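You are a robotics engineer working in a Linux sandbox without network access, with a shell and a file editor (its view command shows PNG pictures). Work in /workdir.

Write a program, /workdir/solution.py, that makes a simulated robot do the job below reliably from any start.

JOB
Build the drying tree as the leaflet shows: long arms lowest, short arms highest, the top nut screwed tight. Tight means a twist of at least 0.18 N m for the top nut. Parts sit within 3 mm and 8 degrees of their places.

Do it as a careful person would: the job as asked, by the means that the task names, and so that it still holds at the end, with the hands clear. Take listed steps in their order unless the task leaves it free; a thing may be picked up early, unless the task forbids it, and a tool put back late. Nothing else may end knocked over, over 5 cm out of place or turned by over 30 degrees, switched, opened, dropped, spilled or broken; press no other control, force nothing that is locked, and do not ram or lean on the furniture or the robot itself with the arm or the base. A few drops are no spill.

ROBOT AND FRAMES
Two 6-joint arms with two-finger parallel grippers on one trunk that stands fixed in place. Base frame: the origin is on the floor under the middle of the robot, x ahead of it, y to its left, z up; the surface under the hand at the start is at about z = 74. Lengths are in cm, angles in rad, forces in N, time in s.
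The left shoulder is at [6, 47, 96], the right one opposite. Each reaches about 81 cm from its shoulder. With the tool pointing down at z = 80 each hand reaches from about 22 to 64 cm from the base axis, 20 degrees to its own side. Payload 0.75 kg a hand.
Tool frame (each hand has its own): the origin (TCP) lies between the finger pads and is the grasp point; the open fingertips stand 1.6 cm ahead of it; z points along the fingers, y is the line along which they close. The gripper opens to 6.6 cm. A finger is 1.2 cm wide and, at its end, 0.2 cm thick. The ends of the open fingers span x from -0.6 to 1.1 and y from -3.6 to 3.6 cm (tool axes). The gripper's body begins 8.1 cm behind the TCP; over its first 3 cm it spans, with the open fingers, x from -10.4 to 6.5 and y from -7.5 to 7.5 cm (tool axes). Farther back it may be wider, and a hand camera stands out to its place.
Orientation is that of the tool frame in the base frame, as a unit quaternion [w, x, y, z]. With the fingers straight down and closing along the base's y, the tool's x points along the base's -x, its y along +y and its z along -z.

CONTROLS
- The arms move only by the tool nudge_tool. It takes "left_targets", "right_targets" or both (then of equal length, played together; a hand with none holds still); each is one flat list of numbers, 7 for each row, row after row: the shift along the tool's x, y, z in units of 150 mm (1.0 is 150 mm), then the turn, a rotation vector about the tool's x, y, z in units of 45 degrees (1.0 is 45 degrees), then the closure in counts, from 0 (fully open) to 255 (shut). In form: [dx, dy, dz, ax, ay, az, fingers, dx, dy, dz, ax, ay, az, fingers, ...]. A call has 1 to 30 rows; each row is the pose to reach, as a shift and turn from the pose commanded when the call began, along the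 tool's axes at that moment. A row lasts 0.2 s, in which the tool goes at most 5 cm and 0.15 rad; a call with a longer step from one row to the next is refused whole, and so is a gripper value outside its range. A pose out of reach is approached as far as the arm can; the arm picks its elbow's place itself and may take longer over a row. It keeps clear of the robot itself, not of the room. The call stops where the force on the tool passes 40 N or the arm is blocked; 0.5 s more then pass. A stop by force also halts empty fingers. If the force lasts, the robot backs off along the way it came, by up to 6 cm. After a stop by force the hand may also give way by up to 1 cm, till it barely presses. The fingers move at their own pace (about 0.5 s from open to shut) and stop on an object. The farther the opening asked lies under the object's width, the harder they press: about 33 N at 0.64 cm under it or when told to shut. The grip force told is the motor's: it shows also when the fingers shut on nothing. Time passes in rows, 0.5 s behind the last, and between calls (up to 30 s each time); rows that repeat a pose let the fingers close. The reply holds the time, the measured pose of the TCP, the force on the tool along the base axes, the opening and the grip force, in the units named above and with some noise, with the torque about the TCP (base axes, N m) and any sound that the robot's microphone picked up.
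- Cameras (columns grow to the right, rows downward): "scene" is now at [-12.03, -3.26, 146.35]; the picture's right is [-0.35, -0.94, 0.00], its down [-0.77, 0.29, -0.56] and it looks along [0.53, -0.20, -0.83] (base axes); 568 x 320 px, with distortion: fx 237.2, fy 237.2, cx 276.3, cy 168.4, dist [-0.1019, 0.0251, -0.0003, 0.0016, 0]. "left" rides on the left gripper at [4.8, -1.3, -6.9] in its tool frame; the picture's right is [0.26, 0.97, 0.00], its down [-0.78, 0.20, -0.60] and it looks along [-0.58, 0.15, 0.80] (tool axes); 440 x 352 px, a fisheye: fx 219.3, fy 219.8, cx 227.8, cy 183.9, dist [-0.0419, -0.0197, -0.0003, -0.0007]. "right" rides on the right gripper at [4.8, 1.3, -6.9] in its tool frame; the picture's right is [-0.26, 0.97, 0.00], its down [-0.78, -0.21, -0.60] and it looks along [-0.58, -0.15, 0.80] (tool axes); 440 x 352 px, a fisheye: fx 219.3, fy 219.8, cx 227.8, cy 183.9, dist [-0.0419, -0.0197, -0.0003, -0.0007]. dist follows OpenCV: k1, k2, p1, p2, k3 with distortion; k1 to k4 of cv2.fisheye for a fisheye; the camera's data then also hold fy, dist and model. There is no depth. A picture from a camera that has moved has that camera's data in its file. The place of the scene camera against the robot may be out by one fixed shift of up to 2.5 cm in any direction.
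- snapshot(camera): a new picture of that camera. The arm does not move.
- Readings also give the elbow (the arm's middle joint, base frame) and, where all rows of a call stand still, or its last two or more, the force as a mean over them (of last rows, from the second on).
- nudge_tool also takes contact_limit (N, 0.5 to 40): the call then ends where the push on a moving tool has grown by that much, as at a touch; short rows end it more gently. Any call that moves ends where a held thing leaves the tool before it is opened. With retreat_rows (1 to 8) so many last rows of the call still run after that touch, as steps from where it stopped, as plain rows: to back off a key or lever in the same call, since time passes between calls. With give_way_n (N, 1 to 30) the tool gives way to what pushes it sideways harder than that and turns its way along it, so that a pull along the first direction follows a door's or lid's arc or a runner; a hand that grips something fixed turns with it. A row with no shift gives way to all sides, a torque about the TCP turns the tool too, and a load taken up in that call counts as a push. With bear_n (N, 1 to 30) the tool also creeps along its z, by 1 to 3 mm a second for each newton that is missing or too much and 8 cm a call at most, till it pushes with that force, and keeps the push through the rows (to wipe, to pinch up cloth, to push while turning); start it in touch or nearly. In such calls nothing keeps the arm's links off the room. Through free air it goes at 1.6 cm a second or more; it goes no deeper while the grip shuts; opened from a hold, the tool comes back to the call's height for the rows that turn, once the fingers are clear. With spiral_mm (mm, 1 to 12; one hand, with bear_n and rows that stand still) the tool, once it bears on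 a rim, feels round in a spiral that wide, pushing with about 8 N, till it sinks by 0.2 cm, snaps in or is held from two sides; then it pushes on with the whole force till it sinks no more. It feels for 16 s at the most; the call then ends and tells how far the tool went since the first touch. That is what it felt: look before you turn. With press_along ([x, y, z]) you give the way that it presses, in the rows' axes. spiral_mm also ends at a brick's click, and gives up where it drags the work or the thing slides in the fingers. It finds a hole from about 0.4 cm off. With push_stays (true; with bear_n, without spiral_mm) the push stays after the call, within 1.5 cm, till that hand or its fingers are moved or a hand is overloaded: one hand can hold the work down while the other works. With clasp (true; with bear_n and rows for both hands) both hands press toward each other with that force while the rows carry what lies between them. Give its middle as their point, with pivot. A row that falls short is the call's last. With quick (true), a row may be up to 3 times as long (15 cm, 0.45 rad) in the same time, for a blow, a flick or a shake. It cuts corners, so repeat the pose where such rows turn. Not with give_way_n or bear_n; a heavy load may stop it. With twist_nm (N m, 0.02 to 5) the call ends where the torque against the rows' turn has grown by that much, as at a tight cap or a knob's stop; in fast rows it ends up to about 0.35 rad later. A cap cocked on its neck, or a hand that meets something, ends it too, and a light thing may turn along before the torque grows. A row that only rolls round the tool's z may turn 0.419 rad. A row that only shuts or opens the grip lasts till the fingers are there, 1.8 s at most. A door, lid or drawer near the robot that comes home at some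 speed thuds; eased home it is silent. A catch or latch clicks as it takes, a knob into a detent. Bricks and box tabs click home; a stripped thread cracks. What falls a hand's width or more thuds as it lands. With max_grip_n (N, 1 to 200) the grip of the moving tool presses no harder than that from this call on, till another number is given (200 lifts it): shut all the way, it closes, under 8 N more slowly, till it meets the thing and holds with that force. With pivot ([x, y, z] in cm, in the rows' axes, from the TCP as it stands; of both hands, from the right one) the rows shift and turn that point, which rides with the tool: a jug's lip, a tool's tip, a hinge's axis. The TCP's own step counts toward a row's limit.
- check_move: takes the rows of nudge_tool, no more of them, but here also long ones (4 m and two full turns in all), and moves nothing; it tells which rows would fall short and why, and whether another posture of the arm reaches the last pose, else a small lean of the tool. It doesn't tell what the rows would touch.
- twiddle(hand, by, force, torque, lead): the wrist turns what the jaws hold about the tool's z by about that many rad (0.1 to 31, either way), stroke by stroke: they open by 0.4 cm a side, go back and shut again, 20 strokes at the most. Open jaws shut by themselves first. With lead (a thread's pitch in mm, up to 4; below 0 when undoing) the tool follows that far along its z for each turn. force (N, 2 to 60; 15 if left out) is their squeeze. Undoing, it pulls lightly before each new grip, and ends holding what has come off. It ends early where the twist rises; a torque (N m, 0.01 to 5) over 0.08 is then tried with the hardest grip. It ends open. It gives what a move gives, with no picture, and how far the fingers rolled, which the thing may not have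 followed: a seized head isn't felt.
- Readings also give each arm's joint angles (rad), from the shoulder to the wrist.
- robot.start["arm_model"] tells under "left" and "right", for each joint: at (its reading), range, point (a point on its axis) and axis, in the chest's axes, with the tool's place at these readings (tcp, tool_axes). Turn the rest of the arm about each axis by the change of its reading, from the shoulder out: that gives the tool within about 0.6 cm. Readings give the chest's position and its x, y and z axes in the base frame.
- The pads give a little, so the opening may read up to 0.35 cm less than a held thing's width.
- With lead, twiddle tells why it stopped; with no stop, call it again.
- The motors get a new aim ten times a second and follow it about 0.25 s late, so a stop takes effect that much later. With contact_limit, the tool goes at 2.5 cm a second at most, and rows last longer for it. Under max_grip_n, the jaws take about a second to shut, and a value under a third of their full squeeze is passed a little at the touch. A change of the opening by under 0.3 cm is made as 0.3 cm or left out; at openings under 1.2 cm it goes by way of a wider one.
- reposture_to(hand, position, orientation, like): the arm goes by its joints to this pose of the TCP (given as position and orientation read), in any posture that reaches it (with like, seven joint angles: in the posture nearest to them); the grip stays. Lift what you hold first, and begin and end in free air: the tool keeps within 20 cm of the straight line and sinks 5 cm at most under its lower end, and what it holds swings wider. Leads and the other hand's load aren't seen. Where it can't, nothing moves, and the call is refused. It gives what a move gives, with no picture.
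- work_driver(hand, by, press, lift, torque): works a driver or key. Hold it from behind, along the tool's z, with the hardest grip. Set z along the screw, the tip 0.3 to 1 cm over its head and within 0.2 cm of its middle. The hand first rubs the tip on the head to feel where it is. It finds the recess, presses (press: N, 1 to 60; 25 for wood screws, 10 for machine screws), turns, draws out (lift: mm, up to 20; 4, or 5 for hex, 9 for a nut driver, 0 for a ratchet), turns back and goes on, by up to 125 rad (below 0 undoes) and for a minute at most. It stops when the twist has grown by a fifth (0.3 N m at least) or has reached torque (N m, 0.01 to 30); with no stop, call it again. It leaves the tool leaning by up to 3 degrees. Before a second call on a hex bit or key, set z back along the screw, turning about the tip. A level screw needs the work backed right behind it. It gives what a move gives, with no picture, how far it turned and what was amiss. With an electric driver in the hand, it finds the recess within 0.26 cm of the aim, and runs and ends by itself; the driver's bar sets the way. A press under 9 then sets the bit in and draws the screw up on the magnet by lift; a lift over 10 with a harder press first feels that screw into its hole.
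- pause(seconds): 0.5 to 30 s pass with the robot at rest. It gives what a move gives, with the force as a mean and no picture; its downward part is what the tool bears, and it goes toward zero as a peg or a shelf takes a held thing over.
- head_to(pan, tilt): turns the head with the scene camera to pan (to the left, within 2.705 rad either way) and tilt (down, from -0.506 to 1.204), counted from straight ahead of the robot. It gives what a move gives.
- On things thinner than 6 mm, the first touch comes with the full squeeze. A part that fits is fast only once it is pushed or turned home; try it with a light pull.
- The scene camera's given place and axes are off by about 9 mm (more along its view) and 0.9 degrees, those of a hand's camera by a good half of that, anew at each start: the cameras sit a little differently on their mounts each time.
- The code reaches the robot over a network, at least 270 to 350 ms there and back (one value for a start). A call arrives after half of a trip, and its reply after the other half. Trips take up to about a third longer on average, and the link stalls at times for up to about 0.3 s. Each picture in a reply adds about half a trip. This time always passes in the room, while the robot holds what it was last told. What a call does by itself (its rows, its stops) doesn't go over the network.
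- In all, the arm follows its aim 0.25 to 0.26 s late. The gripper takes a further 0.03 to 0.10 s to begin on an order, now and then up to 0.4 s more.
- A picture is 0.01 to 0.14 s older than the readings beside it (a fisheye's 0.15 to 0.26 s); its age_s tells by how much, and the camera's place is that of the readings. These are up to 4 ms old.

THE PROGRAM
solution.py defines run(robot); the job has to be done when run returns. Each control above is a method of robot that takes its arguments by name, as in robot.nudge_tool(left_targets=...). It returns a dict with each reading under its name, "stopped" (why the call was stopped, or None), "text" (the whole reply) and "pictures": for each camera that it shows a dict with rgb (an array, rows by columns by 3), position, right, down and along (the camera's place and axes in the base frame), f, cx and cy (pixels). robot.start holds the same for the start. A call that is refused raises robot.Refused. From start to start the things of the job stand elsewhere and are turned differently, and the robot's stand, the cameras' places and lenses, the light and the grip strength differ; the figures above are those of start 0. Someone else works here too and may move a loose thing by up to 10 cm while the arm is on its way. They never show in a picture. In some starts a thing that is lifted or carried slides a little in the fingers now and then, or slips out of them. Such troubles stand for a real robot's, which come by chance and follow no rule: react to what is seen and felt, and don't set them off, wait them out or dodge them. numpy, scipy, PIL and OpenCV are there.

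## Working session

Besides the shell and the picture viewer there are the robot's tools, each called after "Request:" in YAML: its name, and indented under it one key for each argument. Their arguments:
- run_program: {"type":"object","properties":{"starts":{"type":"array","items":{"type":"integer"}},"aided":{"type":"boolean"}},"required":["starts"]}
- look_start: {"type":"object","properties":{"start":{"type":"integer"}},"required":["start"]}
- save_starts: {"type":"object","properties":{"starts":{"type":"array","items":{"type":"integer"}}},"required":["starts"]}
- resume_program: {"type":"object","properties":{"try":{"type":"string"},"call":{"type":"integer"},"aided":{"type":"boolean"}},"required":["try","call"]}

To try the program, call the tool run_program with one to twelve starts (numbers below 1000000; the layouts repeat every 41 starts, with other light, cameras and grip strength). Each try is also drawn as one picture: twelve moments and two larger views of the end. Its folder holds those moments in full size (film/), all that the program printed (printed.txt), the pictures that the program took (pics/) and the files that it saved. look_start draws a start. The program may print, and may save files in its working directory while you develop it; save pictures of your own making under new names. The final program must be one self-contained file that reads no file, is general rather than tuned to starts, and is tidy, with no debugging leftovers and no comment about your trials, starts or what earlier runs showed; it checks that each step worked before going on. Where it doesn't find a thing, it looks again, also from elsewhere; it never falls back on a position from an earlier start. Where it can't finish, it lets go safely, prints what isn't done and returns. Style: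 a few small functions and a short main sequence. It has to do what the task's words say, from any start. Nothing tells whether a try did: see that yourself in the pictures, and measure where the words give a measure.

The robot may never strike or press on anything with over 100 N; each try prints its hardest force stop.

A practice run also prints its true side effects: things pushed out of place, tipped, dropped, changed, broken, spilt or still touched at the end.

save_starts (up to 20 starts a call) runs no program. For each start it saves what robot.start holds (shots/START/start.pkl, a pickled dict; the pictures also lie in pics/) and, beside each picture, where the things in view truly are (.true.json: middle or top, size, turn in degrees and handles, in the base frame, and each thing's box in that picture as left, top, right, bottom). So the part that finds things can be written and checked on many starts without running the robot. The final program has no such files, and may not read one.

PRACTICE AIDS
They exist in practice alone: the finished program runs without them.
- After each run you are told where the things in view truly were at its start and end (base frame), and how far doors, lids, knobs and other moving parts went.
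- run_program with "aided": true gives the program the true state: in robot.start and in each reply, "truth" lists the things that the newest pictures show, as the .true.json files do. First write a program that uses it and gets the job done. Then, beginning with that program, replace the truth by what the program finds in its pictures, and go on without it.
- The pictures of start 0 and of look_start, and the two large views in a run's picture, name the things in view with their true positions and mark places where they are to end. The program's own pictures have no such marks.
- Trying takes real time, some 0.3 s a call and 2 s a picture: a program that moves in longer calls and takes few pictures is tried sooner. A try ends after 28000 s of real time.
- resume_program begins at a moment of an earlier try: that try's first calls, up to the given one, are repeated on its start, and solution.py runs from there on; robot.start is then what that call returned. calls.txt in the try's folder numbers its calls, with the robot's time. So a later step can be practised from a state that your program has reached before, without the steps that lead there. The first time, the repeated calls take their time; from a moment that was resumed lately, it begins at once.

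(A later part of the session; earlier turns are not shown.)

```bash
cd /workdir && wc -l src/*.py dev/*.py dev/*.sh && df -h /workdir | tail -1
```

```text
   135 src/p1_geometry.py
   130 src/p2_shapes.py
   243 src/p3_vision.py
   183 src/p4_hand.py
    89 src/p5_calibrate.py
   189 src/p6_find.py
   300 src/p7_scene.py
   107 src/p8a_grips.py
   311 src/p8b_handling.py
   279 src/p8c_planning.py
    87 src/p9_main.py
    78 dev/base0.py
    18 dev/c1.py
    16 dev/c2.py
    26 dev/c3.py
    31 dev/c4.py
    19 dev/c5.py
    63 dev/c6.py
    24 dev/c7.py
    25 dev/c8.py
    35 dev/c9.py
     8 dev/calls.py
    21 dev/det.py
    57 dev/dims.py
    64 dev/dry.py
    12 dev/e1.py
    36 dev/e2.py
    37 dev/e3.py
    35 dev/e4.py
    17 dev/e5.py
     6 dev/e6.py
    21 dev/ev.py
    16 dev/fake.py
    17 dev/j1.py
     8 dev/j2.py
    15 dev/j3.py
    45 dev/job.py
    69 dev/lib.py
    45 dev/logbot.py
     6 dev/maps.py
    25 dev/mont.py
    16 dev/posts.py
    11 dev/see.py
    34 dev/slips.py
    20 dev/stats.py
     6 dev/sub.py
    18 dev/t0.py
    13 dev/t1.py
     5 dev/t2.py
    25 dev/trace.py
   132 dev/vis0.py
     5 dev/build.sh
     3 dev/dall.sh
     2 dev/dsum.sh
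     2 dev/tr.sh
  3240 total
/dev/vda        252G  2.9G   79G   4% /
```

```bash
cd /workdir && cat src/p1_geometry.py src/p2_shapes.py
```

```text
"""Builds the drying tree: foot, dish, three storeys (post, hub, four arms) and the top nut.

Lengths are in cm and angles in rad. A pose is a 4x4 matrix in the base frame. Every part is found
by fitting its edges in the hand cameras' pictures; every move is checked against all known parts.
"""
import itertools
from collections import Counter
from contextlib import suppress
from copy import copy
from functools import cache, cached_property, partial

import cv2
import numpy as np
from scipy import ndimage
from scipy.linalg import block_diag
from scipy.optimize import least_squares
from scipy.spatial.distance import cdist

TABLE = 74.0


class Trouble(Exception):
    """A step did not work."""


class NoWay(Trouble):
    """A move was not begun, as things stand in its way."""


class Lost(Trouble):
    """A part is not where it was thought to be."""

    def __init__(self, part, why):
        super().__init__(f"the {part.kind} {why}")
        self.part = part


class Dropped(Lost):
    """A part has left the jaws."""


# ------------------------------------------------------------------ poses and the arms' geometry

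def pose(place=(0, 0, 0), turn=(0, 0, 0)):
    """The pose with this place and this rotation (a vector or a matrix)."""
    T = np.eye(4)
    T[:3, 3] = place
    T[:3, :3] = turn if np.ndim(turn) == 2 else cv2.Rodrigues(np.array(turn, float))[0]
    return T


def spin(axis, angle):
    """A turn about the x (0), y (1) or z (2) axis."""
    T, i, j = np.eye(4), (axis + 1) % 3, (axis + 2) % 3
    T[i, i] = T[j, j] = np.cos(angle)
    T[j, i] = np.sin(angle)
    T[i, j] = -T[j, i]
    return T


def inverse(T):
    return pose(-T[:3, :3].T @ T[:3, 3], T[:3, :3].T)


def carry(T, points):
    return np.asarray(points, float) @ T[:3, :3].T + T[:3, 3]


def screw(T):
    """A pose as six numbers: its place and its rotation vector."""
    return np.r_[T[:3, 3], cv2.Rodrigues(T[:3, :3].copy())[0].ravel()]


def unscrew(x):
    return pose(x[:3], x[3:6])


def gap(A, B):
    """The shift and the turn, along the base axes, that lead from pose A to pose B."""
    return screw(pose(B[:3, 3] - A[:3, 3], B[:3, :3] @ A[:3, :3].T))


def raised(T, height):
    return pose((0, 0, height)) @ T


def length(v):
    return np.linalg.norm(v, axis=-1)


def unit(v):
    return v / (length(v)[..., None] + 1e-12)


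DOWN = spin(1, np.pi)
MIRROR = {"right": np.eye(4), "left": np.diag([1.0, -1, 1, 1])}
SHOULDER, UPPER_ARM, FOREARM, HAND = pose((6, -47, 96)), pose((6, 0, 30)), pose((0, 0, 30)), pose((0, 0, 20))
JOINT_LOW = np.array([-1.6, -1.2, 0.4, -2.8, 0.3, -3.0])
JOINT_HIGH = np.array([2.2, 1.21, 2.95, 2.8, 2.15, 3.0])


def links(side, q):
    """The poses of the elbow, the wrist and the tool at the joint angles q."""
    elbow = SHOULDER @ spin(2, q[0]) @ spin(1, q[1]) @ UPPER_ARM
    wrist = elbow @ spin(1, q[2]) @ FOREARM
    tool = wrist @ spin(2, q[3]) @ spin(1, q[4]) @ spin(2, q[5]) @ HAND
    return [MIRROR[side] @ T @ MIRROR[side] for T in (elbow, wrist, tool)]


def tool_at(side, q):
    return links(side, q)[2]


def joints_for(side, T):
    """The joint angles for a tool pose; the arm is left stretched where the pose is too far."""
    T = MIRROR[side] @ T @ MIRROR[side]
    wrist = T[:3, 3] - HAND[2, 3] * T[:3, 2] - SHOULDER[:3, 3]
    upper, fore, crank = length(UPPER_ARM[:3, 3]), FOREARM[2, 3], np.arctan2(UPPER_ARM[0, 3], UPPER_ARM[2, 3])
    bend = np.arccos(np.clip((wrist @ wrist - upper ** 2 - fore ** 2) / (2 * upper * fore), -1, 1))
    waist = np.arctan2(wrist[1], wrist[0])
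    lean = np.arctan2(length(wrist[:2]), wrist[2]) - np.arctan2(fore * np.sin(bend), upper + fore * np.cos(bend))
    M = (spin(2, waist) @ spin(1, lean + bend)).T @ T
    return np.array([waist, lean - crank, bend + crank, np.arctan2(M[1, 2], M[0, 2]),
                     np.arccos(np.clip(M[2, 2], -1, 1)), np.arctan2(M[2, 1], -M[2, 0])])


def jacobian(side, q, held=np.eye(4)):
    """How a pose that rides with the tool moves with each joint (6 x 6, base axes)."""
    T = tool_at(side, q) @ held
    return np.array([gap(T, tool_at(side, q + step) @ held) for step in np.eye(6) * 1e-4]).T / 1e-4


def looking(place, heading, pitch=0.0, roll=0.0):
    """A downward tool pose whose camera faces the heading; pitch lifts its gaze."""
    return pose(place) @ spin(2, heading) @ spin(1, -pitch) @ spin(0, roll) @ DOWN


# ------------------------------------------------------------------ the shapes of the parts

def ring(radius, corners=32):
    angles = (np.arange(corners) + 0.5) * 2 * np.pi / corners
    return np.c_[np.cos(angles), np.sin(angles)] * radius / np.cos(np.pi / corners)


def square(long, wide=None, middle=(0, 0)):
    return np.array([[1, 1], [-1, 1], [-1, -1], [1, -1]]) * [long / 2, (wide or long) / 2] + middle


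def layer(height, outline):
    return np.c_[outline, np.full(len(outline), height)]


UP = np.array([0.0, 0, 1])
SLABS = np.array([spin(2, k * np.pi / 8)[:3, 0] for k in range(8)] + [UP])


class Shape:
    """Convex solids, each a stack of (height, outline), and the rims of hollows in the first one.

    A solid's bulk is where its slabs cross. Its edges are sampled: place, direction and the two faces.
    The samples of a long edge weigh less, as they err alike. Each solid's edges may be eased with a radius.
    """

    def __init__(self, colour, solids, hollows=(), turns=4, eased=(0, 0, 0)):
        self.colour, self.turns = colour, turns
        solids = [[layer(*level) for level in solid] for solid in solids]
        spans = [np.vstack(solid) @ SLABS.T for solid in solids]
        self.low, self.high = np.array([s.min(0) for s in spans]), np.array([s.max(0) for s in spans])
        edges = [(*edge, k) for k, solid in enumerate(solids) for edge in self.edges_of(solid)]
        for rim in (layer(*hollow) for hollow in hollows):
            edges += [(a, b, UP, unit(np.cross(UP, b - a)), False, 0) for a, b in zip(rim, np.roll(rim, -1, 0))]
        samples = [(a + (b - a) * (i + 0.5) / n, unit(b - a), 15 / (15 + n), *rest) for a, b, *rest in edges
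                   for n in [max(1, round(length(b - a) / 0.25))] for i in range(n)]
        self.points, self.along, self.weight, self.face, self.next_face, self.rounded, self.solid = map(np.array, zip(*samples))
        self.eased = np.array(eased)[self.solid, None]
        self.middle = (self.points.min(0) + self.points.max(0)) / 2
        self.inner = np.array([np.vstack(solid).mean(0) for solid in solids])
        self.skin = self.points[np.unique(np.round(self.points / 0.9), axis=0, return_index=True)[1]]

    @staticmethod
    def edges_of(layers):
        sides = [unit(np.cross(np.roll(a, -1, 0) - a, b - a)) for a, b in zip(layers, layers[1:])]
        caps = np.tile(UP, (len(layers[0]), 1))
        for corners, below, above in zip(layers, [-caps] + sides, sides + [caps]):
            yield from zip(corners, np.roll(corners, -1, 0), below, above, (below * above).sum(1) > 0.6)
        for a, b, side in zip(layers, layers[1:], sides):
            yield from zip(a, b, np.roll(side, 1, 0), side, itertools.repeat(len(a) > 8))


def column(outline, bottom, top):
    return [(bottom, outline), (top, outline)]


def arm_shape(long):
    """Its origin is where the peg leaves the bar; the bar runs along x."""
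    return Shape("wood", [column(square(long, 1.2, (long / 2 - 0.6, 0)), 0, 1.2),
                          [(-1.8, square(0.55))] + column(square(0.9), -1.55, 0),
                          column(square(0.98, 0.94, (long - 1.1, 0)), 1.2, 2.1)], turns=1, eased=(0.09, 0, 0.09))


HOLES = [spin(2, k * np.pi / 2) @ pose((2.06, 0, 2.0)) for k in range(4)]
SHAPES = {
    "foot": Shape("dark", [column(ring(8, 64), 0, 0.9) + [(1.2, ring(7.7, 64))], column(ring(1.3), 1.2, 3.0), column(square(1.2), 3.0, 5.8)]),
    "dish": Shape("green", [[(0, ring(6.6, 64)), (1.4, ring(7.1, 64))]],
                  [(1.4, ring(6.4, 64)), (1.7, ring(1.8)), (1.7, ring(1.35))], turns=0),
    "post": Shape("pale", [column(ring(1.3), 0, 7.5), column(square(1.2), 7.5, 12.3)], eased=(0, 0.06)),
    "top post": Shape("metal", [column(ring(1.3), 0, 7.5), column(square(1.16), 7.5, 9.55), column(ring(0.4, 16), 9.55, 10.9)]),
    "hub": Shape("green", [column(ring(2.95, 8), 0, 2.0)],
                 [(2.0, square(1.24))] + [(2.0, square(0.93, 0.93, hole[:2, 3])) for hole in HOLES]),
    "nut": Shape("green", [column(ring(1.15), 0, 1.95), column(ring(1.7), 1.95, 3.15) + [(3.7, ring(1.2))]], turns=0),
    "long arm": arm_shape(18.6), "medium arm": arm_shape(15.6), "short arm": arm_shape(12.6),
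}
ARMS = ["long arm", "medium arm", "short arm"]
ORDER = ["foot", "dish", "post", "hub", *["long arm"] * 4, "post", "hub", *["medium arm"] * 4,
         "top post", "hub", *["short arm"] * 4, "nut"]


def rests(kind):
    """The ways in which a part may rest on the table."""
    shape, side = SHAPES[kind], np.pi / 2
    if "arm" in kind:
        turns = [spin(0, side), spin(0, -side), spin(1, 1.85 / shape.high[0, 0]), spin(0, np.pi) @ spin(1, 0.9 / shape.high[0, 0])]
    else:
        turns = [spin(1, lean) for lean in {"foot": [0], "dish": [0], "nut": [0, 1.3, np.pi]}.get(kind, [0, side])]
    return [raised(T, TABLE - carry(T, shape.points)[:, 2].min()) for T in turns]


class Part:
    def __init__(self, kind, T):
        self.kind, self.shape, self.T = kind, SHAPES[kind], T

    @property
    def middle(self):
        return carry(self.T, self.shape.middle)

    @property
    def skin(self):
        return carry(self.T, self.shape.skin)


class Bulk:
    """The space that some parts take up."""

    def __init__(self, parts):
        self.axes, self.low, self.high = np.zeros((0, 9, 3)), np.zeros((0, 9)), np.zeros((0, 9))
        for part in parts:
            axes = SLABS @ part.T[:3, :3].T
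            self.axes = np.r_[self.axes, [axes] * len(part.shape.low)]
            self.low = np.r_[self.low, part.shape.low + axes @ part.T[:3, 3]]
            self.high = np.r_[self.high, part.shape.high + axes @ part.T[:3, 3]]

    def across(self, points):
        return (points @ self.axes.reshape(-1, 3).T).reshape(len(points), *self.low.shape)

    def distance(self, points):
        """How far at least each point is from the nearest solid; below zero it is inside."""
        at = self.across(points)
        return np.maximum(self.low - at, at - self.high).max(2).min(1, initial=99)

    def hides(self, points, eye, margin):
        """Which solid, grown by the margin, stands between which point and the eye."""
        at = self.across(points)
        way = self.across(eye[None]) - at + 1e-9
        first, second = (self.low - margin - at) / way, (self.high + margin - at) / way
        return np.minimum(first, second).max(2).clip(0) < np.maximum(first, second).min(2).clip(None, 1)
```

```bash
cd /workdir && cat src/p3_vision.py
```

```text
# ------------------------------------------------------------------ pictures

FINGER_OUTLINE = np.array([[2.2, 3.5, -5.4], [1.517, 1.638, -1.65], [0.91, 0, 1.745],
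                           [-0.091, -0.048, 1.582], [-2.033, 0.502, -3.65], [-3.2, 0.85, -7]])


def camera_pose(picture):
    u, _, v = np.linalg.svd(np.c_[picture["right"], picture["down"], picture["along"]])
    return pose(picture["position"], u @ v)


def pick_out(image, pixels):
    pixels = np.asarray(pixels, np.float32)
    flat = np.r_[pixels.reshape(-1, 2), np.zeros((-pixels[..., 0].size % 1024 + 1024, 2), np.float32)].reshape(-1, 1024, 2)
    values = cv2.remap(image, flat, None, cv2.INTER_LINEAR).reshape(-1, *image.shape[2:])
    return values[:pixels[..., 0].size].reshape(pixels.shape[:-1] + image.shape[2:])


def ramp(value, start, end):
    return np.clip((value - start) / (end - start), 0, 1)


class View:
    """One picture of a hand's fisheye camera, with the pose that it was taken from."""

    def __init__(self, picture, hand, balls=()):
        self.hand, self.width, self.balls, self.jaw = hand, hand.width, balls, None
        self.read = joints_for(hand.side, camera_pose(picture) @ inverse(hand.stated_mount))
        self.rgb = cv2.GaussianBlur(picture["rgb"].astype(np.float32), (0, 0), 0.6)
        self.focus, self.centre = np.array([picture["f"], picture["fy"]]), np.array([picture["cx"], picture["cy"]])
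        self.bend = np.array(picture["dist"], float)
        self.place()

    def place(self):
        self.T = tool_at(self.hand.side, self.read + self.hand.offset) @ self.hand.mount

    @property
    def eye(self):
        return self.T[:3, 3]

    def project(self, points, T=None):
        x, y, z = np.moveaxis(carry(inverse(self.T if T is None else T), points), -1, 0)
        off = np.hypot(x, y) + 1e-9
        angle = np.minimum(np.arctan2(off, z), 1.5)
        scale = angle * np.polyval(np.r_[self.bend[::-1], 1], angle * angle) / off
        return np.stack([x * scale, y * scale], -1) * self.focus + self.centre

    def onto(self, pixels, height):
        """Where the rays through some pixels meet a level plane."""
        flat = cv2.fisheye.undistortPoints(((pixels - self.centre) / self.focus)[None], np.eye(3), self.bend)[0]
        rays = layer(1, flat) @ self.T[:3, :3].T
        return self.eye + rays * ((height - self.eye[2]) / np.minimum(rays[:, 2], -1e-3))[:, None]

    def fingers(self, steps=12):
        """The outlines of the two fingers in the tool's frame."""
        outline = np.vstack([np.linspace(a, b, steps) for a, b in zip(FINGER_OUTLINE, FINGER_OUTLINE[1:])])
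        return [(outline + [0, self.width / 2, 0]) * [1, sign, 1] for sign in (1, -1)]

    @cached_property
    def clear(self):
        """1 where the picture shows the room, 0 where it shows the robot or nothing."""
        return self.past_fingers((1, -1))

    def past_fingers(self, sides):
        rows, columns = np.indices(self.rgb.shape[:2])
        clear = np.uint8(np.hypot(columns - self.centre[0], rows - self.centre[1]) < 0.97 * self.focus[0])
        for sign in sides:
            outline = np.r_[self.fingers()[sign < 0], np.linspace([-3.2, 6 * sign, -8], [2.2, 9 * sign, -6], 8)]
            cv2.fillPoly(clear, [np.int32(self.project(outline, self.hand.mount).round())], 0)
        for *middle, radius in self.balls:
            size = self.focus[0] * (radius + 0.25) / max(length(middle - self.eye), radius)
            cv2.circle(clear, np.int32(self.project(middle)), int(size), 0, -1)
        return cv2.erode(clear, np.ones((5, 5)), borderValue=0).astype(np.float32)

    def sees(self, points):
        """Which points neither the robot nor a mask hides; a finger hides nothing on the camera's side of its pad."""
        pixels = self.project(points)
        between = abs(points[:, 1]) < self.width / 2 + 0.15
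        return (pick_out(self.clear, pixels) > 0.99) | (self.jaw is not None and between & (pick_out(self.jaw, pixels) > 0.99))

    def without(self, parts):
        """The same picture with some parts masked out."""
        view = copy(self)
        view.clear = self.clear.copy()
        for part in parts:
            piece = part.shape.solid * 100 + (part.shape.points[:, 0] // 3 if "arm" in part.kind else 0)
            for k in np.unique(piece):
                outline = cv2.convexHull(np.int32(self.project(carry(part.T, part.shape.points[piece == k])).round()))
                cv2.drawContours(view.clear, [outline], 0, 0, -1)
                cv2.drawContours(view.clear, [outline], 0, 0, 5)
        return view

    def riding(self):
        """The same picture, placed in the tool's frame."""
        view = self.without([])
        view.T, view.jaw = self.hand.mount, self.past_fingers([sign for sign in (1, -1) if sign * self.hand.mount[1, 3] > self.width / 2])
        return view

    @cached_property
    def colours(self):
        """How well each pixel fits each colour, judged against the colour of the table."""
        red, green, blue = np.moveaxis(np.log((self.rgb + 8) / (self.hand.white + 8)), -1, 0)
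        warm, leafy, light = (red - blue) / self.hand.vivid, (green - (red + blue) / 2) / self.hand.vivid, (red + green + blue) / 3
        maps = {"green": ramp(leafy - 0.12 * warm.clip(0), 0.08, 0.18),
                "wood": ramp(warm, 0.24, 0.42) * ramp(light, -1.6, -1.2) * ramp(leafy, 0, 0.04),
                "rack": ramp(warm, 0.16, 0.3) * ramp(light, -0.5, -0.8) * ramp(leafy, 0.02, -0.01)}
        grey = 1 - np.maximum.reduce(list(maps.values()))
        maps.update(dark=grey * ramp(light, -0.3, -0.5), pale=grey * ramp(light, -0.9, -0.6), black=grey * ramp(light, -1.0, -1.2))
        maps["metal"] = np.maximum(maps["pale"], 0.8 * (1 - maps["wood"]) * (1 - maps["black"]))  # it mirrors what is near
        maps["foreign"] = np.maximum(ramp(warm, 0.05, 0.12), ramp(light, -0.35, -0.55))
        maps["mesh"] = ramp(cv2.GaussianBlur(abs(light - cv2.GaussianBlur(light, (0, 0), 2)).clip(0, 0.06), (0, 0), 3), 0.012, 0.025)
        return {name: np.uint8(255 * share) for name, share in maps.items()}

    def shows(self, colour, pixels):
        return pick_out(self.colours[colour], pixels) / 255


# ------------------------------------------------------------------ fitting parts to pictures

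def outline_of(part, view, others=()):
    """The edge samples that the camera sees: place, outward normal, direction, whether it is a silhouette, and weight."""
    shape, eye = part.shape, carry(inverse(part.T), view.eye)
    sight = eye - shape.points
    front, next_front = (sight * shape.face).sum(1) > 0, (sight * shape.next_face).sum(1) > 0
    seen = np.flatnonzero(np.where(shape.rounded, front != next_front, front | next_front))
    normal = unit(np.cross(sight[seen], shape.along[seen]))
    corner, silhouette = (shape.face + shape.next_face)[seen], (front != next_front)[seen]
    normal *= np.sign((normal * corner).sum(1))[:, None]
    points, turn = carry(part.T, shape.points[seen]), part.T[:3, :3].T
    hidden = Bulk([part]).hides(points, view.eye, -0.02)
    hidden[np.arange(len(seen)), shape.solid[seen]] = False
    keep = ~hidden.any(1) & view.sees(points)
    keep[keep] = ~Bulk([other for other in others if other is not part]).hides(points[keep], view.eye, 0.05).any(1)
    points += shape.eased[seen] * (np.where(silhouette[:, None], normal, unit(corner)) - corner) @ turn
    return points[keep], normal[keep] @ turn, shape.along[seen][keep] @ turn, silhouette[keep], shape.weight[seen][keep]


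def edges_near(part, view, others, reach):
    """Looks for the part's edges within so many pixels: samples, normals, misses (cm), pixels per cm, trust and more."""
    points, normal, along, silhouette, weight = outline_of(part, view, others)
    pixels = view.project(points)
    outward = (view.project(points + 0.01 * normal) - pixels) / 0.01
    steps = np.arange(-reach - 2, reach + 2.1, 0.5)
    line = pixels[:, None] + steps[:, None] * unit(outward)[:, None]
    aside = unit(view.project(points + 0.01 * along) - pixels)[:, None]
    profile = sum(pick_out(view.rgb, line + k * aside) for k in (-1, 0, 1)) / 3
    slope = length(profile[:, 2:] - profile[:, :-2])
    before, peak, after = slope[:, 2:-4], slope[:, 3:-3], slope[:, 4:-2]
    own = view.shows("pale" if part.kind == "foot" else part.shape.colour, line)
    if part.kind == "foot":
        own = np.where((carry(inverse(part.T), points)[:, 2] > 1.1)[:, None], own, view.shows("dark", line))
    inside, outside = own[:, 1:-7], own[:, 7:-1] * silhouette[:, None]
    score = (np.sqrt(peak) * (peak >= before) * (peak >= after) * np.exp(-0.7 * (steps[4:-4] / reach) ** 2)
             * (0.1 + inside) * (1 - 0.5 * outside))
    best = np.arange(len(points)), score.argmax(1)
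    found = steps[4:-4][best[1]] + 0.25 * (before - after)[best] / np.minimum((before - 2 * peak + after)[best], -1e-6)
    trust = ramp(peak[best], 3, 14) * inside[best] * (score[best] > 0)
    return points, normal, found / length(outward), length(outward), trust, silhouette, weight


def leeway(shift, turn, axes=np.eye(3)):
    """How far a pose may be off along and about some axes, as a covariance in the base frame."""
    spread = np.kron(np.eye(2), axes) * np.r_[np.broadcast_to(shift, 3), np.broadcast_to(turn, 3)]
    return spread @ spread.T


def tied(parts, about, together, play=1.0):
    """The leeway of some parts that move about a point nearly as one."""
    levers = np.vstack([np.eye(6) - np.kron([[0, 1], [0, 0]], np.cross(np.eye(3), part.middle - about)) for part in parts])
    return levers @ together @ levers.T + block_diag(*[leeway(0.03 * play, 0.015 * play)] * len(parts))


def nudged(T, about, step):
    return pose(about + step[:3], step[3:]) @ pose(-about) @ T


def fit(parts, views, part_leeway, view_leeway, others=(), reaches=(6, 4, 2.5, 1.5, 1.5)):
    """Moves parts and views within their leeway till the edges agree; gives how the views were moved.

    A part may look a third of a pixel fatter or slimmer than it is, which must not be taken for its distance.
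    """
    prior = np.linalg.inv(block_diag(*part_leeway, *(view_leeway or [leeway(1e-4, 1e-5)] * len(views))))
    moved = np.zeros(len(prior))
    for reach in reaches:
        terms = []
        for (i, part), (j, view) in itertools.product(enumerate(parts), enumerate(views, len(parts))):
            points, normal, miss, scale, trust, silhouette, weight = edges_near(part, view, others, reach)
            rows = np.c_[normal, np.cross(points - part.middle, normal), -normal, -np.cross(points - view.eye, normal)]
            terms.append((np.r_[6 * i:6 * i + 6, 6 * j:6 * j + 6], rows * scale[:, None], miss * scale, trust * weight, silhouette))
        step = np.zeros(len(prior))
        for softness in (reach, reach / 2, reach / 3, reach / 4):
            matrix, pull = prior.copy(), -prior @ moved
            for index, rows, miss, trust, silhouette in terms:
                weight = trust / (1 + ((miss - rows @ step[index]) / softness) ** 2)
                weighted = rows.T * weight - np.outer(rows.T @ (weight * silhouette), weight * silhouette) / (weight @ silhouette + 9)
                matrix[np.ix_(index, index)] += weighted @ rows
                pull[index] += weighted @ miss
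            step = np.linalg.solve(matrix, pull)
        moved += step
        for thing, about, its_step in zip([*parts, *views], [p.middle for p in parts] + [v.eye for v in views],
                                          step.reshape(-1, 6)):
            thing.T = nudged(thing.T, about, its_step)
    return moved[6 * len(parts):]


def support(part, views, others=()):
    """How many of the part's edge samples the pictures bear out, and how many they should show."""
    sightings = [edges_near(part, view, others, 1.5) for view in views]
    return (sum((trust * ramp(abs(miss * scale), 1.4, 0.7)).sum() for _, _, miss, scale, trust, *_ in sightings),
            sum(len(sighting[0]) for sighting in sightings))


VIEW_LEEWAY = leeway(0.15, 0.005)  # what the joints' offsets leave unexplained of a camera's pose
CLOSE_LEEWAY = leeway(0.02, 0.002)  # the same between pictures that are taken a few cm apart


class Trial:
    """Some parts as they are fitted from guessed poses, and how well the pictures then bear them out."""

    def __init__(self, parts, poses, views, its_leeway, others, reach, view_leeway=CLOSE_LEEWAY):
        self.parts, taken_from = [Part(part.kind, T) for part, T in zip(parts, poses)], [view.T for view in views]
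        others = [other for other in others if other not in parts] + self.parts
        fit(self.parts, views, [its_leeway], [view_leeway] * len(views), others, [r for r in (12, 9, 6, 4, 2.5, 1.5, 1.5) if r <= reach])
        good, seen = np.transpose([support(part, views, others) for part in self.parts])
        self.merit, self.share, self.shares = (good - 0.35 * seen).sum(), good.sum() / max(seen.sum(), 40), good / seen.clip(40)
        for view, T in zip(views, taken_from):
            view.T = T


def refit(parts, views, its_leeway, others=(), lookalikes=(), guesses=(), **options):
    """The best fit of some parts: from where they are, from moves that hardly change their looks and, at need, from others."""
    def tried(move, reach, doubt):
        trial = Trial(parts, [move @ part.T for part in parts], views, its_leeway, others, reach, **options)
        trial.merit -= doubt * len(views)
        return trial

    trials = [tried(np.eye(4), 4, 0), tried(np.eye(4), 12, 2), *(tried(move, 9, 4) for move in lookalikes)]
    share = max(trial.share for trial in trials)
    if share < 0.65:
        trials += [trial for move in guesses if (trial := tried(move, 9, 8)).share > share + 0.12]
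    return max(trials, key=lambda trial: trial.merit)
```

```bash
cd /workdir && cat src/p4_hand.py
```

```text
# ------------------------------------------------------------------ moving a hand

OPEN = 6.6
FRICTION = np.array([5.5, 8, 8, 3, 2, 6]) * 1e-3  # how far each joint's aim leads it before it slides
STIFFNESS = np.array([43, 265, 227, 10.4, 37.1, 10.4])  # N m per rad


def beads(xs, ys, zs, radius):
    return [(x, y, z, radius) for x in xs for y in ys for z in zs]


FINGER = np.array(beads((0.2, 0.62), [0.22], [1.35], 0.32) + beads((0.0, 0.85), [0.4], [0.6], 0.45)
                  + beads((-0.3, 1.1), [0.65], [-0.4], 0.6) + beads((-0.6, 0.45, 1.5), [1.05], [-1.6], 0.8)
                  + beads((-0.9, 0.5, 1.9), [1.5], [-3.1], 1.1) + beads((-1.6, 0.35, 2.3), [1.7], (-5, -7), 1.45))
BODY = np.array(beads((-5, -7.5, -10), (-1.2, 1.2), (-11, -13), 2.3) + beads((-0.7, 1.7), np.linspace(-6.2, 6.2, 7), [-9.3], 2.0)
                + beads([-1], (-1, 1), (-12.5, -16), 3.8) + [(4.7, 1.3, -8.5, 2.5), (3.5, 0, -11.5, 2.5)])


def gripper_balls(width):
    """The right gripper in its tool's frame, as balls (x, y, z, radius)."""
    finger = FINGER + [0, width / 2, 0, 0]
    return np.r_[finger, finger * [1, -1, 1, 1], BODY]


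class Hand:
    """One arm with its gripper and camera. Joint angles are true ones: the readings plus an offset."""

    def __init__(self, robot, side):
        self.robot, self.side, self.shoulder = robot, side, (MIRROR[side] @ SHOULDER)[:3, 3]
        self.offset, self.lead = np.zeros(6), np.zeros(6)
        self.closure, self.held, self.hold, self.grip, self.fellow = 0, None, None, None, None
        self.note(robot.start)
        self.stated_mount = inverse(tool_at(side, self.read)) @ camera_pose(robot.start["pictures"][side])
        self.mount, self.white, self.vivid = self.stated_mount, None, None
        self.blank = View(robot.start["pictures"][side], self)  # shows what the open fingers hide

    def note(self, reply):
        w, *v = unit(np.array(reply[self.side + "_orientation"], float))
        turn = unit(np.array(v)) * 2 * np.arctan2(length(v), w)
        self.read = joints_for(self.side, pose(reply[self.side + "_position"], turn))
        self.width = reply[self.side + "_grip_width"]
        self.force = np.array(reply.get(self.side + "_mean force", reply[self.side + "_force"]))
        self.reply = reply
        if self.held:
            self.held.T = self.tool @ self.hold

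    @property
    def q(self):
        return self.read + self.offset

    @property
    def tool(self):
        return tool_at(self.side, self.q)

    def room(self, q):
        """How far the joints are from their nearest limit in a posture; below zero it is out of reach."""
        return min((q - self.offset - JOINT_LOW).min(), (JOINT_HIGH - q + self.offset).min())

    def reachable(self, q):
        """The nearest to a posture that the joints can get to by the short way round."""
        read = self.read + (q - self.q + np.pi) % (2 * np.pi) - np.pi
        return read.clip(np.minimum(JOINT_LOW, self.read), np.maximum(JOINT_HIGH, self.read)) + self.offset

    def balls(self, q=None, width=None):
        """The arm as balls: its gripper, then seven from the wrist on and five from the elbow on."""
        elbow, wrist, tool = links(self.side, self.q if q is None else q)
        gripper = gripper_balls(width or self.width) @ MIRROR[self.side]
        limbs = np.r_[np.linspace(wrist[:3, 3], elbow[:3, 3], 7, endpoint=False),
                      np.linspace(elbow[:3, 3], self.shoulder, 5)]
        return np.r_[np.c_[carry(tool, gripper[:, :3]), gripper[:, 3]], np.c_[limbs, np.full(12, 4.5)]]

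    def play(self, aims, pressing=False, **options):
        """Sends joint aims, one a row. Unless it presses, a joint that has slid is taken to be led by its friction."""
        back, before = inverse(tool_at(self.side, self.read + self.lead)), self.q
        units = np.repeat([15, np.pi / 4], 3)
        rows = [np.r_[screw(back @ tool_at(self.side, aim - self.offset)) / units, self.closure] for aim in aims]
        try:
            reply = self.robot.nudge_tool(**{self.side + "_targets": np.ravel(rows).tolist()}, **options)
        except self.robot.Refused as refusal:
            raise Trouble(f"a move of the {self.side} hand was refused: {refusal}") from None
        self.note(reply)
        self.lead = np.zeros(6) if reply["stopped"] else aims[-1] - self.q
        if not (pressing or reply["stopped"]):
            moved = self.q - before
            self.lead = np.where(abs(moved) > 0.008, FRICTION * np.sign(moved), self.lead.clip(-FRICTION, FRICTION))
        self.fellow.note(reply)
        for hand in (self, self.fellow):
            if hand.held and abs(hand.width - hand.grip.width) > 0.45:
                part, hand.held = hand.held, None
                raise Dropped(part, f"has slipped from the {hand.side} hand")
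        return not reply["stopped"]

    def follow(self, path, speed=3.5):
        """Runs along a list of postures at so many cm a row, starting and ending gently."""
        path = np.array([self.q + self.lead, *path])
        fine = np.vstack([np.linspace(a, b, 20, endpoint=False) for a, b in zip(path, path[1:])] + [path[-1:]])
        tools = [tool_at(self.side, q) for q in fine]
        steps = np.array([gap(A, B) for A, B in zip(tools, tools[1:])])
        rows = np.r_[0, np.cumsum(np.maximum.reduce([length(steps[:, :3]) / speed, length(steps[:, 3:]) / 0.12,
                                                      abs(np.diff(fine, axis=0)).max(1) / 0.14]) + 1e-9)]
        calls = int(rows[-1] // 20) + 1
        share = rows[-1] / calls
        ease = np.minimum(np.minimum(*np.array([[1], [-1]]) * np.arange(int(share) + 3) + [[1], [int(share) + 3]]), 3)
        for call in range(calls):
            at = share * (call + np.cumsum(ease) / ease.sum()) if share > 1 else [share / 2, share]
            aims = np.array([np.interp(at, rows, joint) for joint in fine.T]).T
            moved = aims[-1] - aims[max(len(aims) - 4, 0)]
            push = FRICTION * np.tanh(moved / 0.004)
            if not self.play([*(aims + push), aims[-1] + push]):
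                raise Trouble(f"the {self.side} hand was stopped: {self.reply['stopped']}")

    def shift(self, path, push=0.0, **options):
        """A small move along some postures, with the joints' friction taken up first so that they start together."""
        change = path[-1] - self.q
        lead = np.where(abs(change) > 5e-4, FRICTION * np.sign(change), self.lead.clip(-FRICTION, FRICTION) / 2)
        return self.play([q + lead + push for q in (*path, path[-1])], **options)

    def glide(self, goal, held=np.eye(4), speed=0.5, **options):
        """Takes a pose that rides with the tool straight to the goal, at so many cm a row, as far as the arm reaches."""
        start = self.tool @ held
        way = gap(start, goal)
        rows = int(np.clip(max(length(way[:3]) / speed, length(way[3:]) / 0.05), 2, 28))
        poses = [nudged(start, start[:3, 3], way * (k + 1) / rows) for k in range(rows)]
        return self.shift([self.reachable(joints_for(self.side, T @ inverse(held))) for T in poses], **options)

    def correction(self, goal, held, leading=1, about=UP):
        """The change of the wrist and one more joint that gives a riding pose the goal's place and its turn about an axis."""
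        change, joints, wanted = np.zeros(6), [leading, 3, 4, 5], block_diag(np.eye(3), about)
        for _ in range(2):
            miss = gap(tool_at(self.side, self.q + change) @ held, goal)
            change[joints] += np.linalg.solve(wanted @ jacobian(self.side, self.q + change, held)[:, joints], wanted @ miss)
        return change

    def settle(self, goal, held):
        """Takes up what a move has left between a riding pose and its goal; tells whether it is about there."""
        along = self.tool[:3, 2]
        leading = np.argmax(abs(along @ jacobian(self.side, self.q)[:3, :3]) * [1, 1.5, 1])
        for leave in np.linspace(0.13, 0.34, 8):
            miss = gap(self.tool @ held, goal)
            if abs(miss[2]) < leave and length(miss[:2]) < leave + 0.07:
                break
            self.shift(np.linspace(self.q, self.q + self.correction(goal, held, leading, along), 4)[1:])
        return length(gap(self.tool @ held, goal)[:3]) < 0.6

    def dip(self, goal, held, depth, lead=0.013, wiggle=0.0):
        """Sets the wrist for a riding pose to pass through the goal, and takes it to some depth by the shoulder alone.

        The other joints are left to their friction, which would bend the way if they moved.
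        """
        change = self.correction(goal, held)
        turn = self.correction(goal @ spin(2, wiggle), held) - change
        drop = change[1] + depth / -jacobian(self.side, self.q, held)[2, 1]
        wrist, shoulder = self.q + change * [0, 0, 0, 1, 1, 1], np.eye(6)[1]
        shares = [(0, 0), (0.4, 0), (0.7, 0), (1, 0)] + ([(1, 1), (1, -1), (1, 0)] if wiggle else []) + [(1, 0)]
        self.play([wrist + shoulder * (drop * part + lead * np.sign(drop)) + turn * way for part, way in shares], pressing=True)

    def effort(self, force, held):
        """How far the joints' aims must lead them for a riding point to push with a force."""
        return jacobian(self.side, self.q, held)[:3].T @ force / 100 / STIFFNESS

    def relax(self):
        self.play(np.linspace(self.q + self.lead, self.q, 5)[1:], pressing=True)

    def roll(self, change, **options):
        """Turns the tool about its own z; tells whether nothing stopped it."""
        start, step = self.q + self.lead, np.eye(6)[5] * MIRROR[self.side][1, 1] * change
        shares = np.linspace(0, 1, int(abs(change) / 0.4) + 2)[1:]
        return self.play([start + step * share for share in (*shares, 1, 1)], pressing=True, **options)

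    @property
    def rolled(self):
        return self.q[5] * MIRROR[self.side][1, 1]

    @property
    def twist(self):
        """The torque with which the tool turns about its z, with the wrist's friction."""
        return -self.tool[:3, 2] @ self.reply[self.side + "_torque"]

    def jaws(self, width, **options):
        self.closure = float(np.clip(255 * (1 - width / OPEN), 0, 255))
        self.play([self.q + self.lead] * 5, pressing=True, **options)
```

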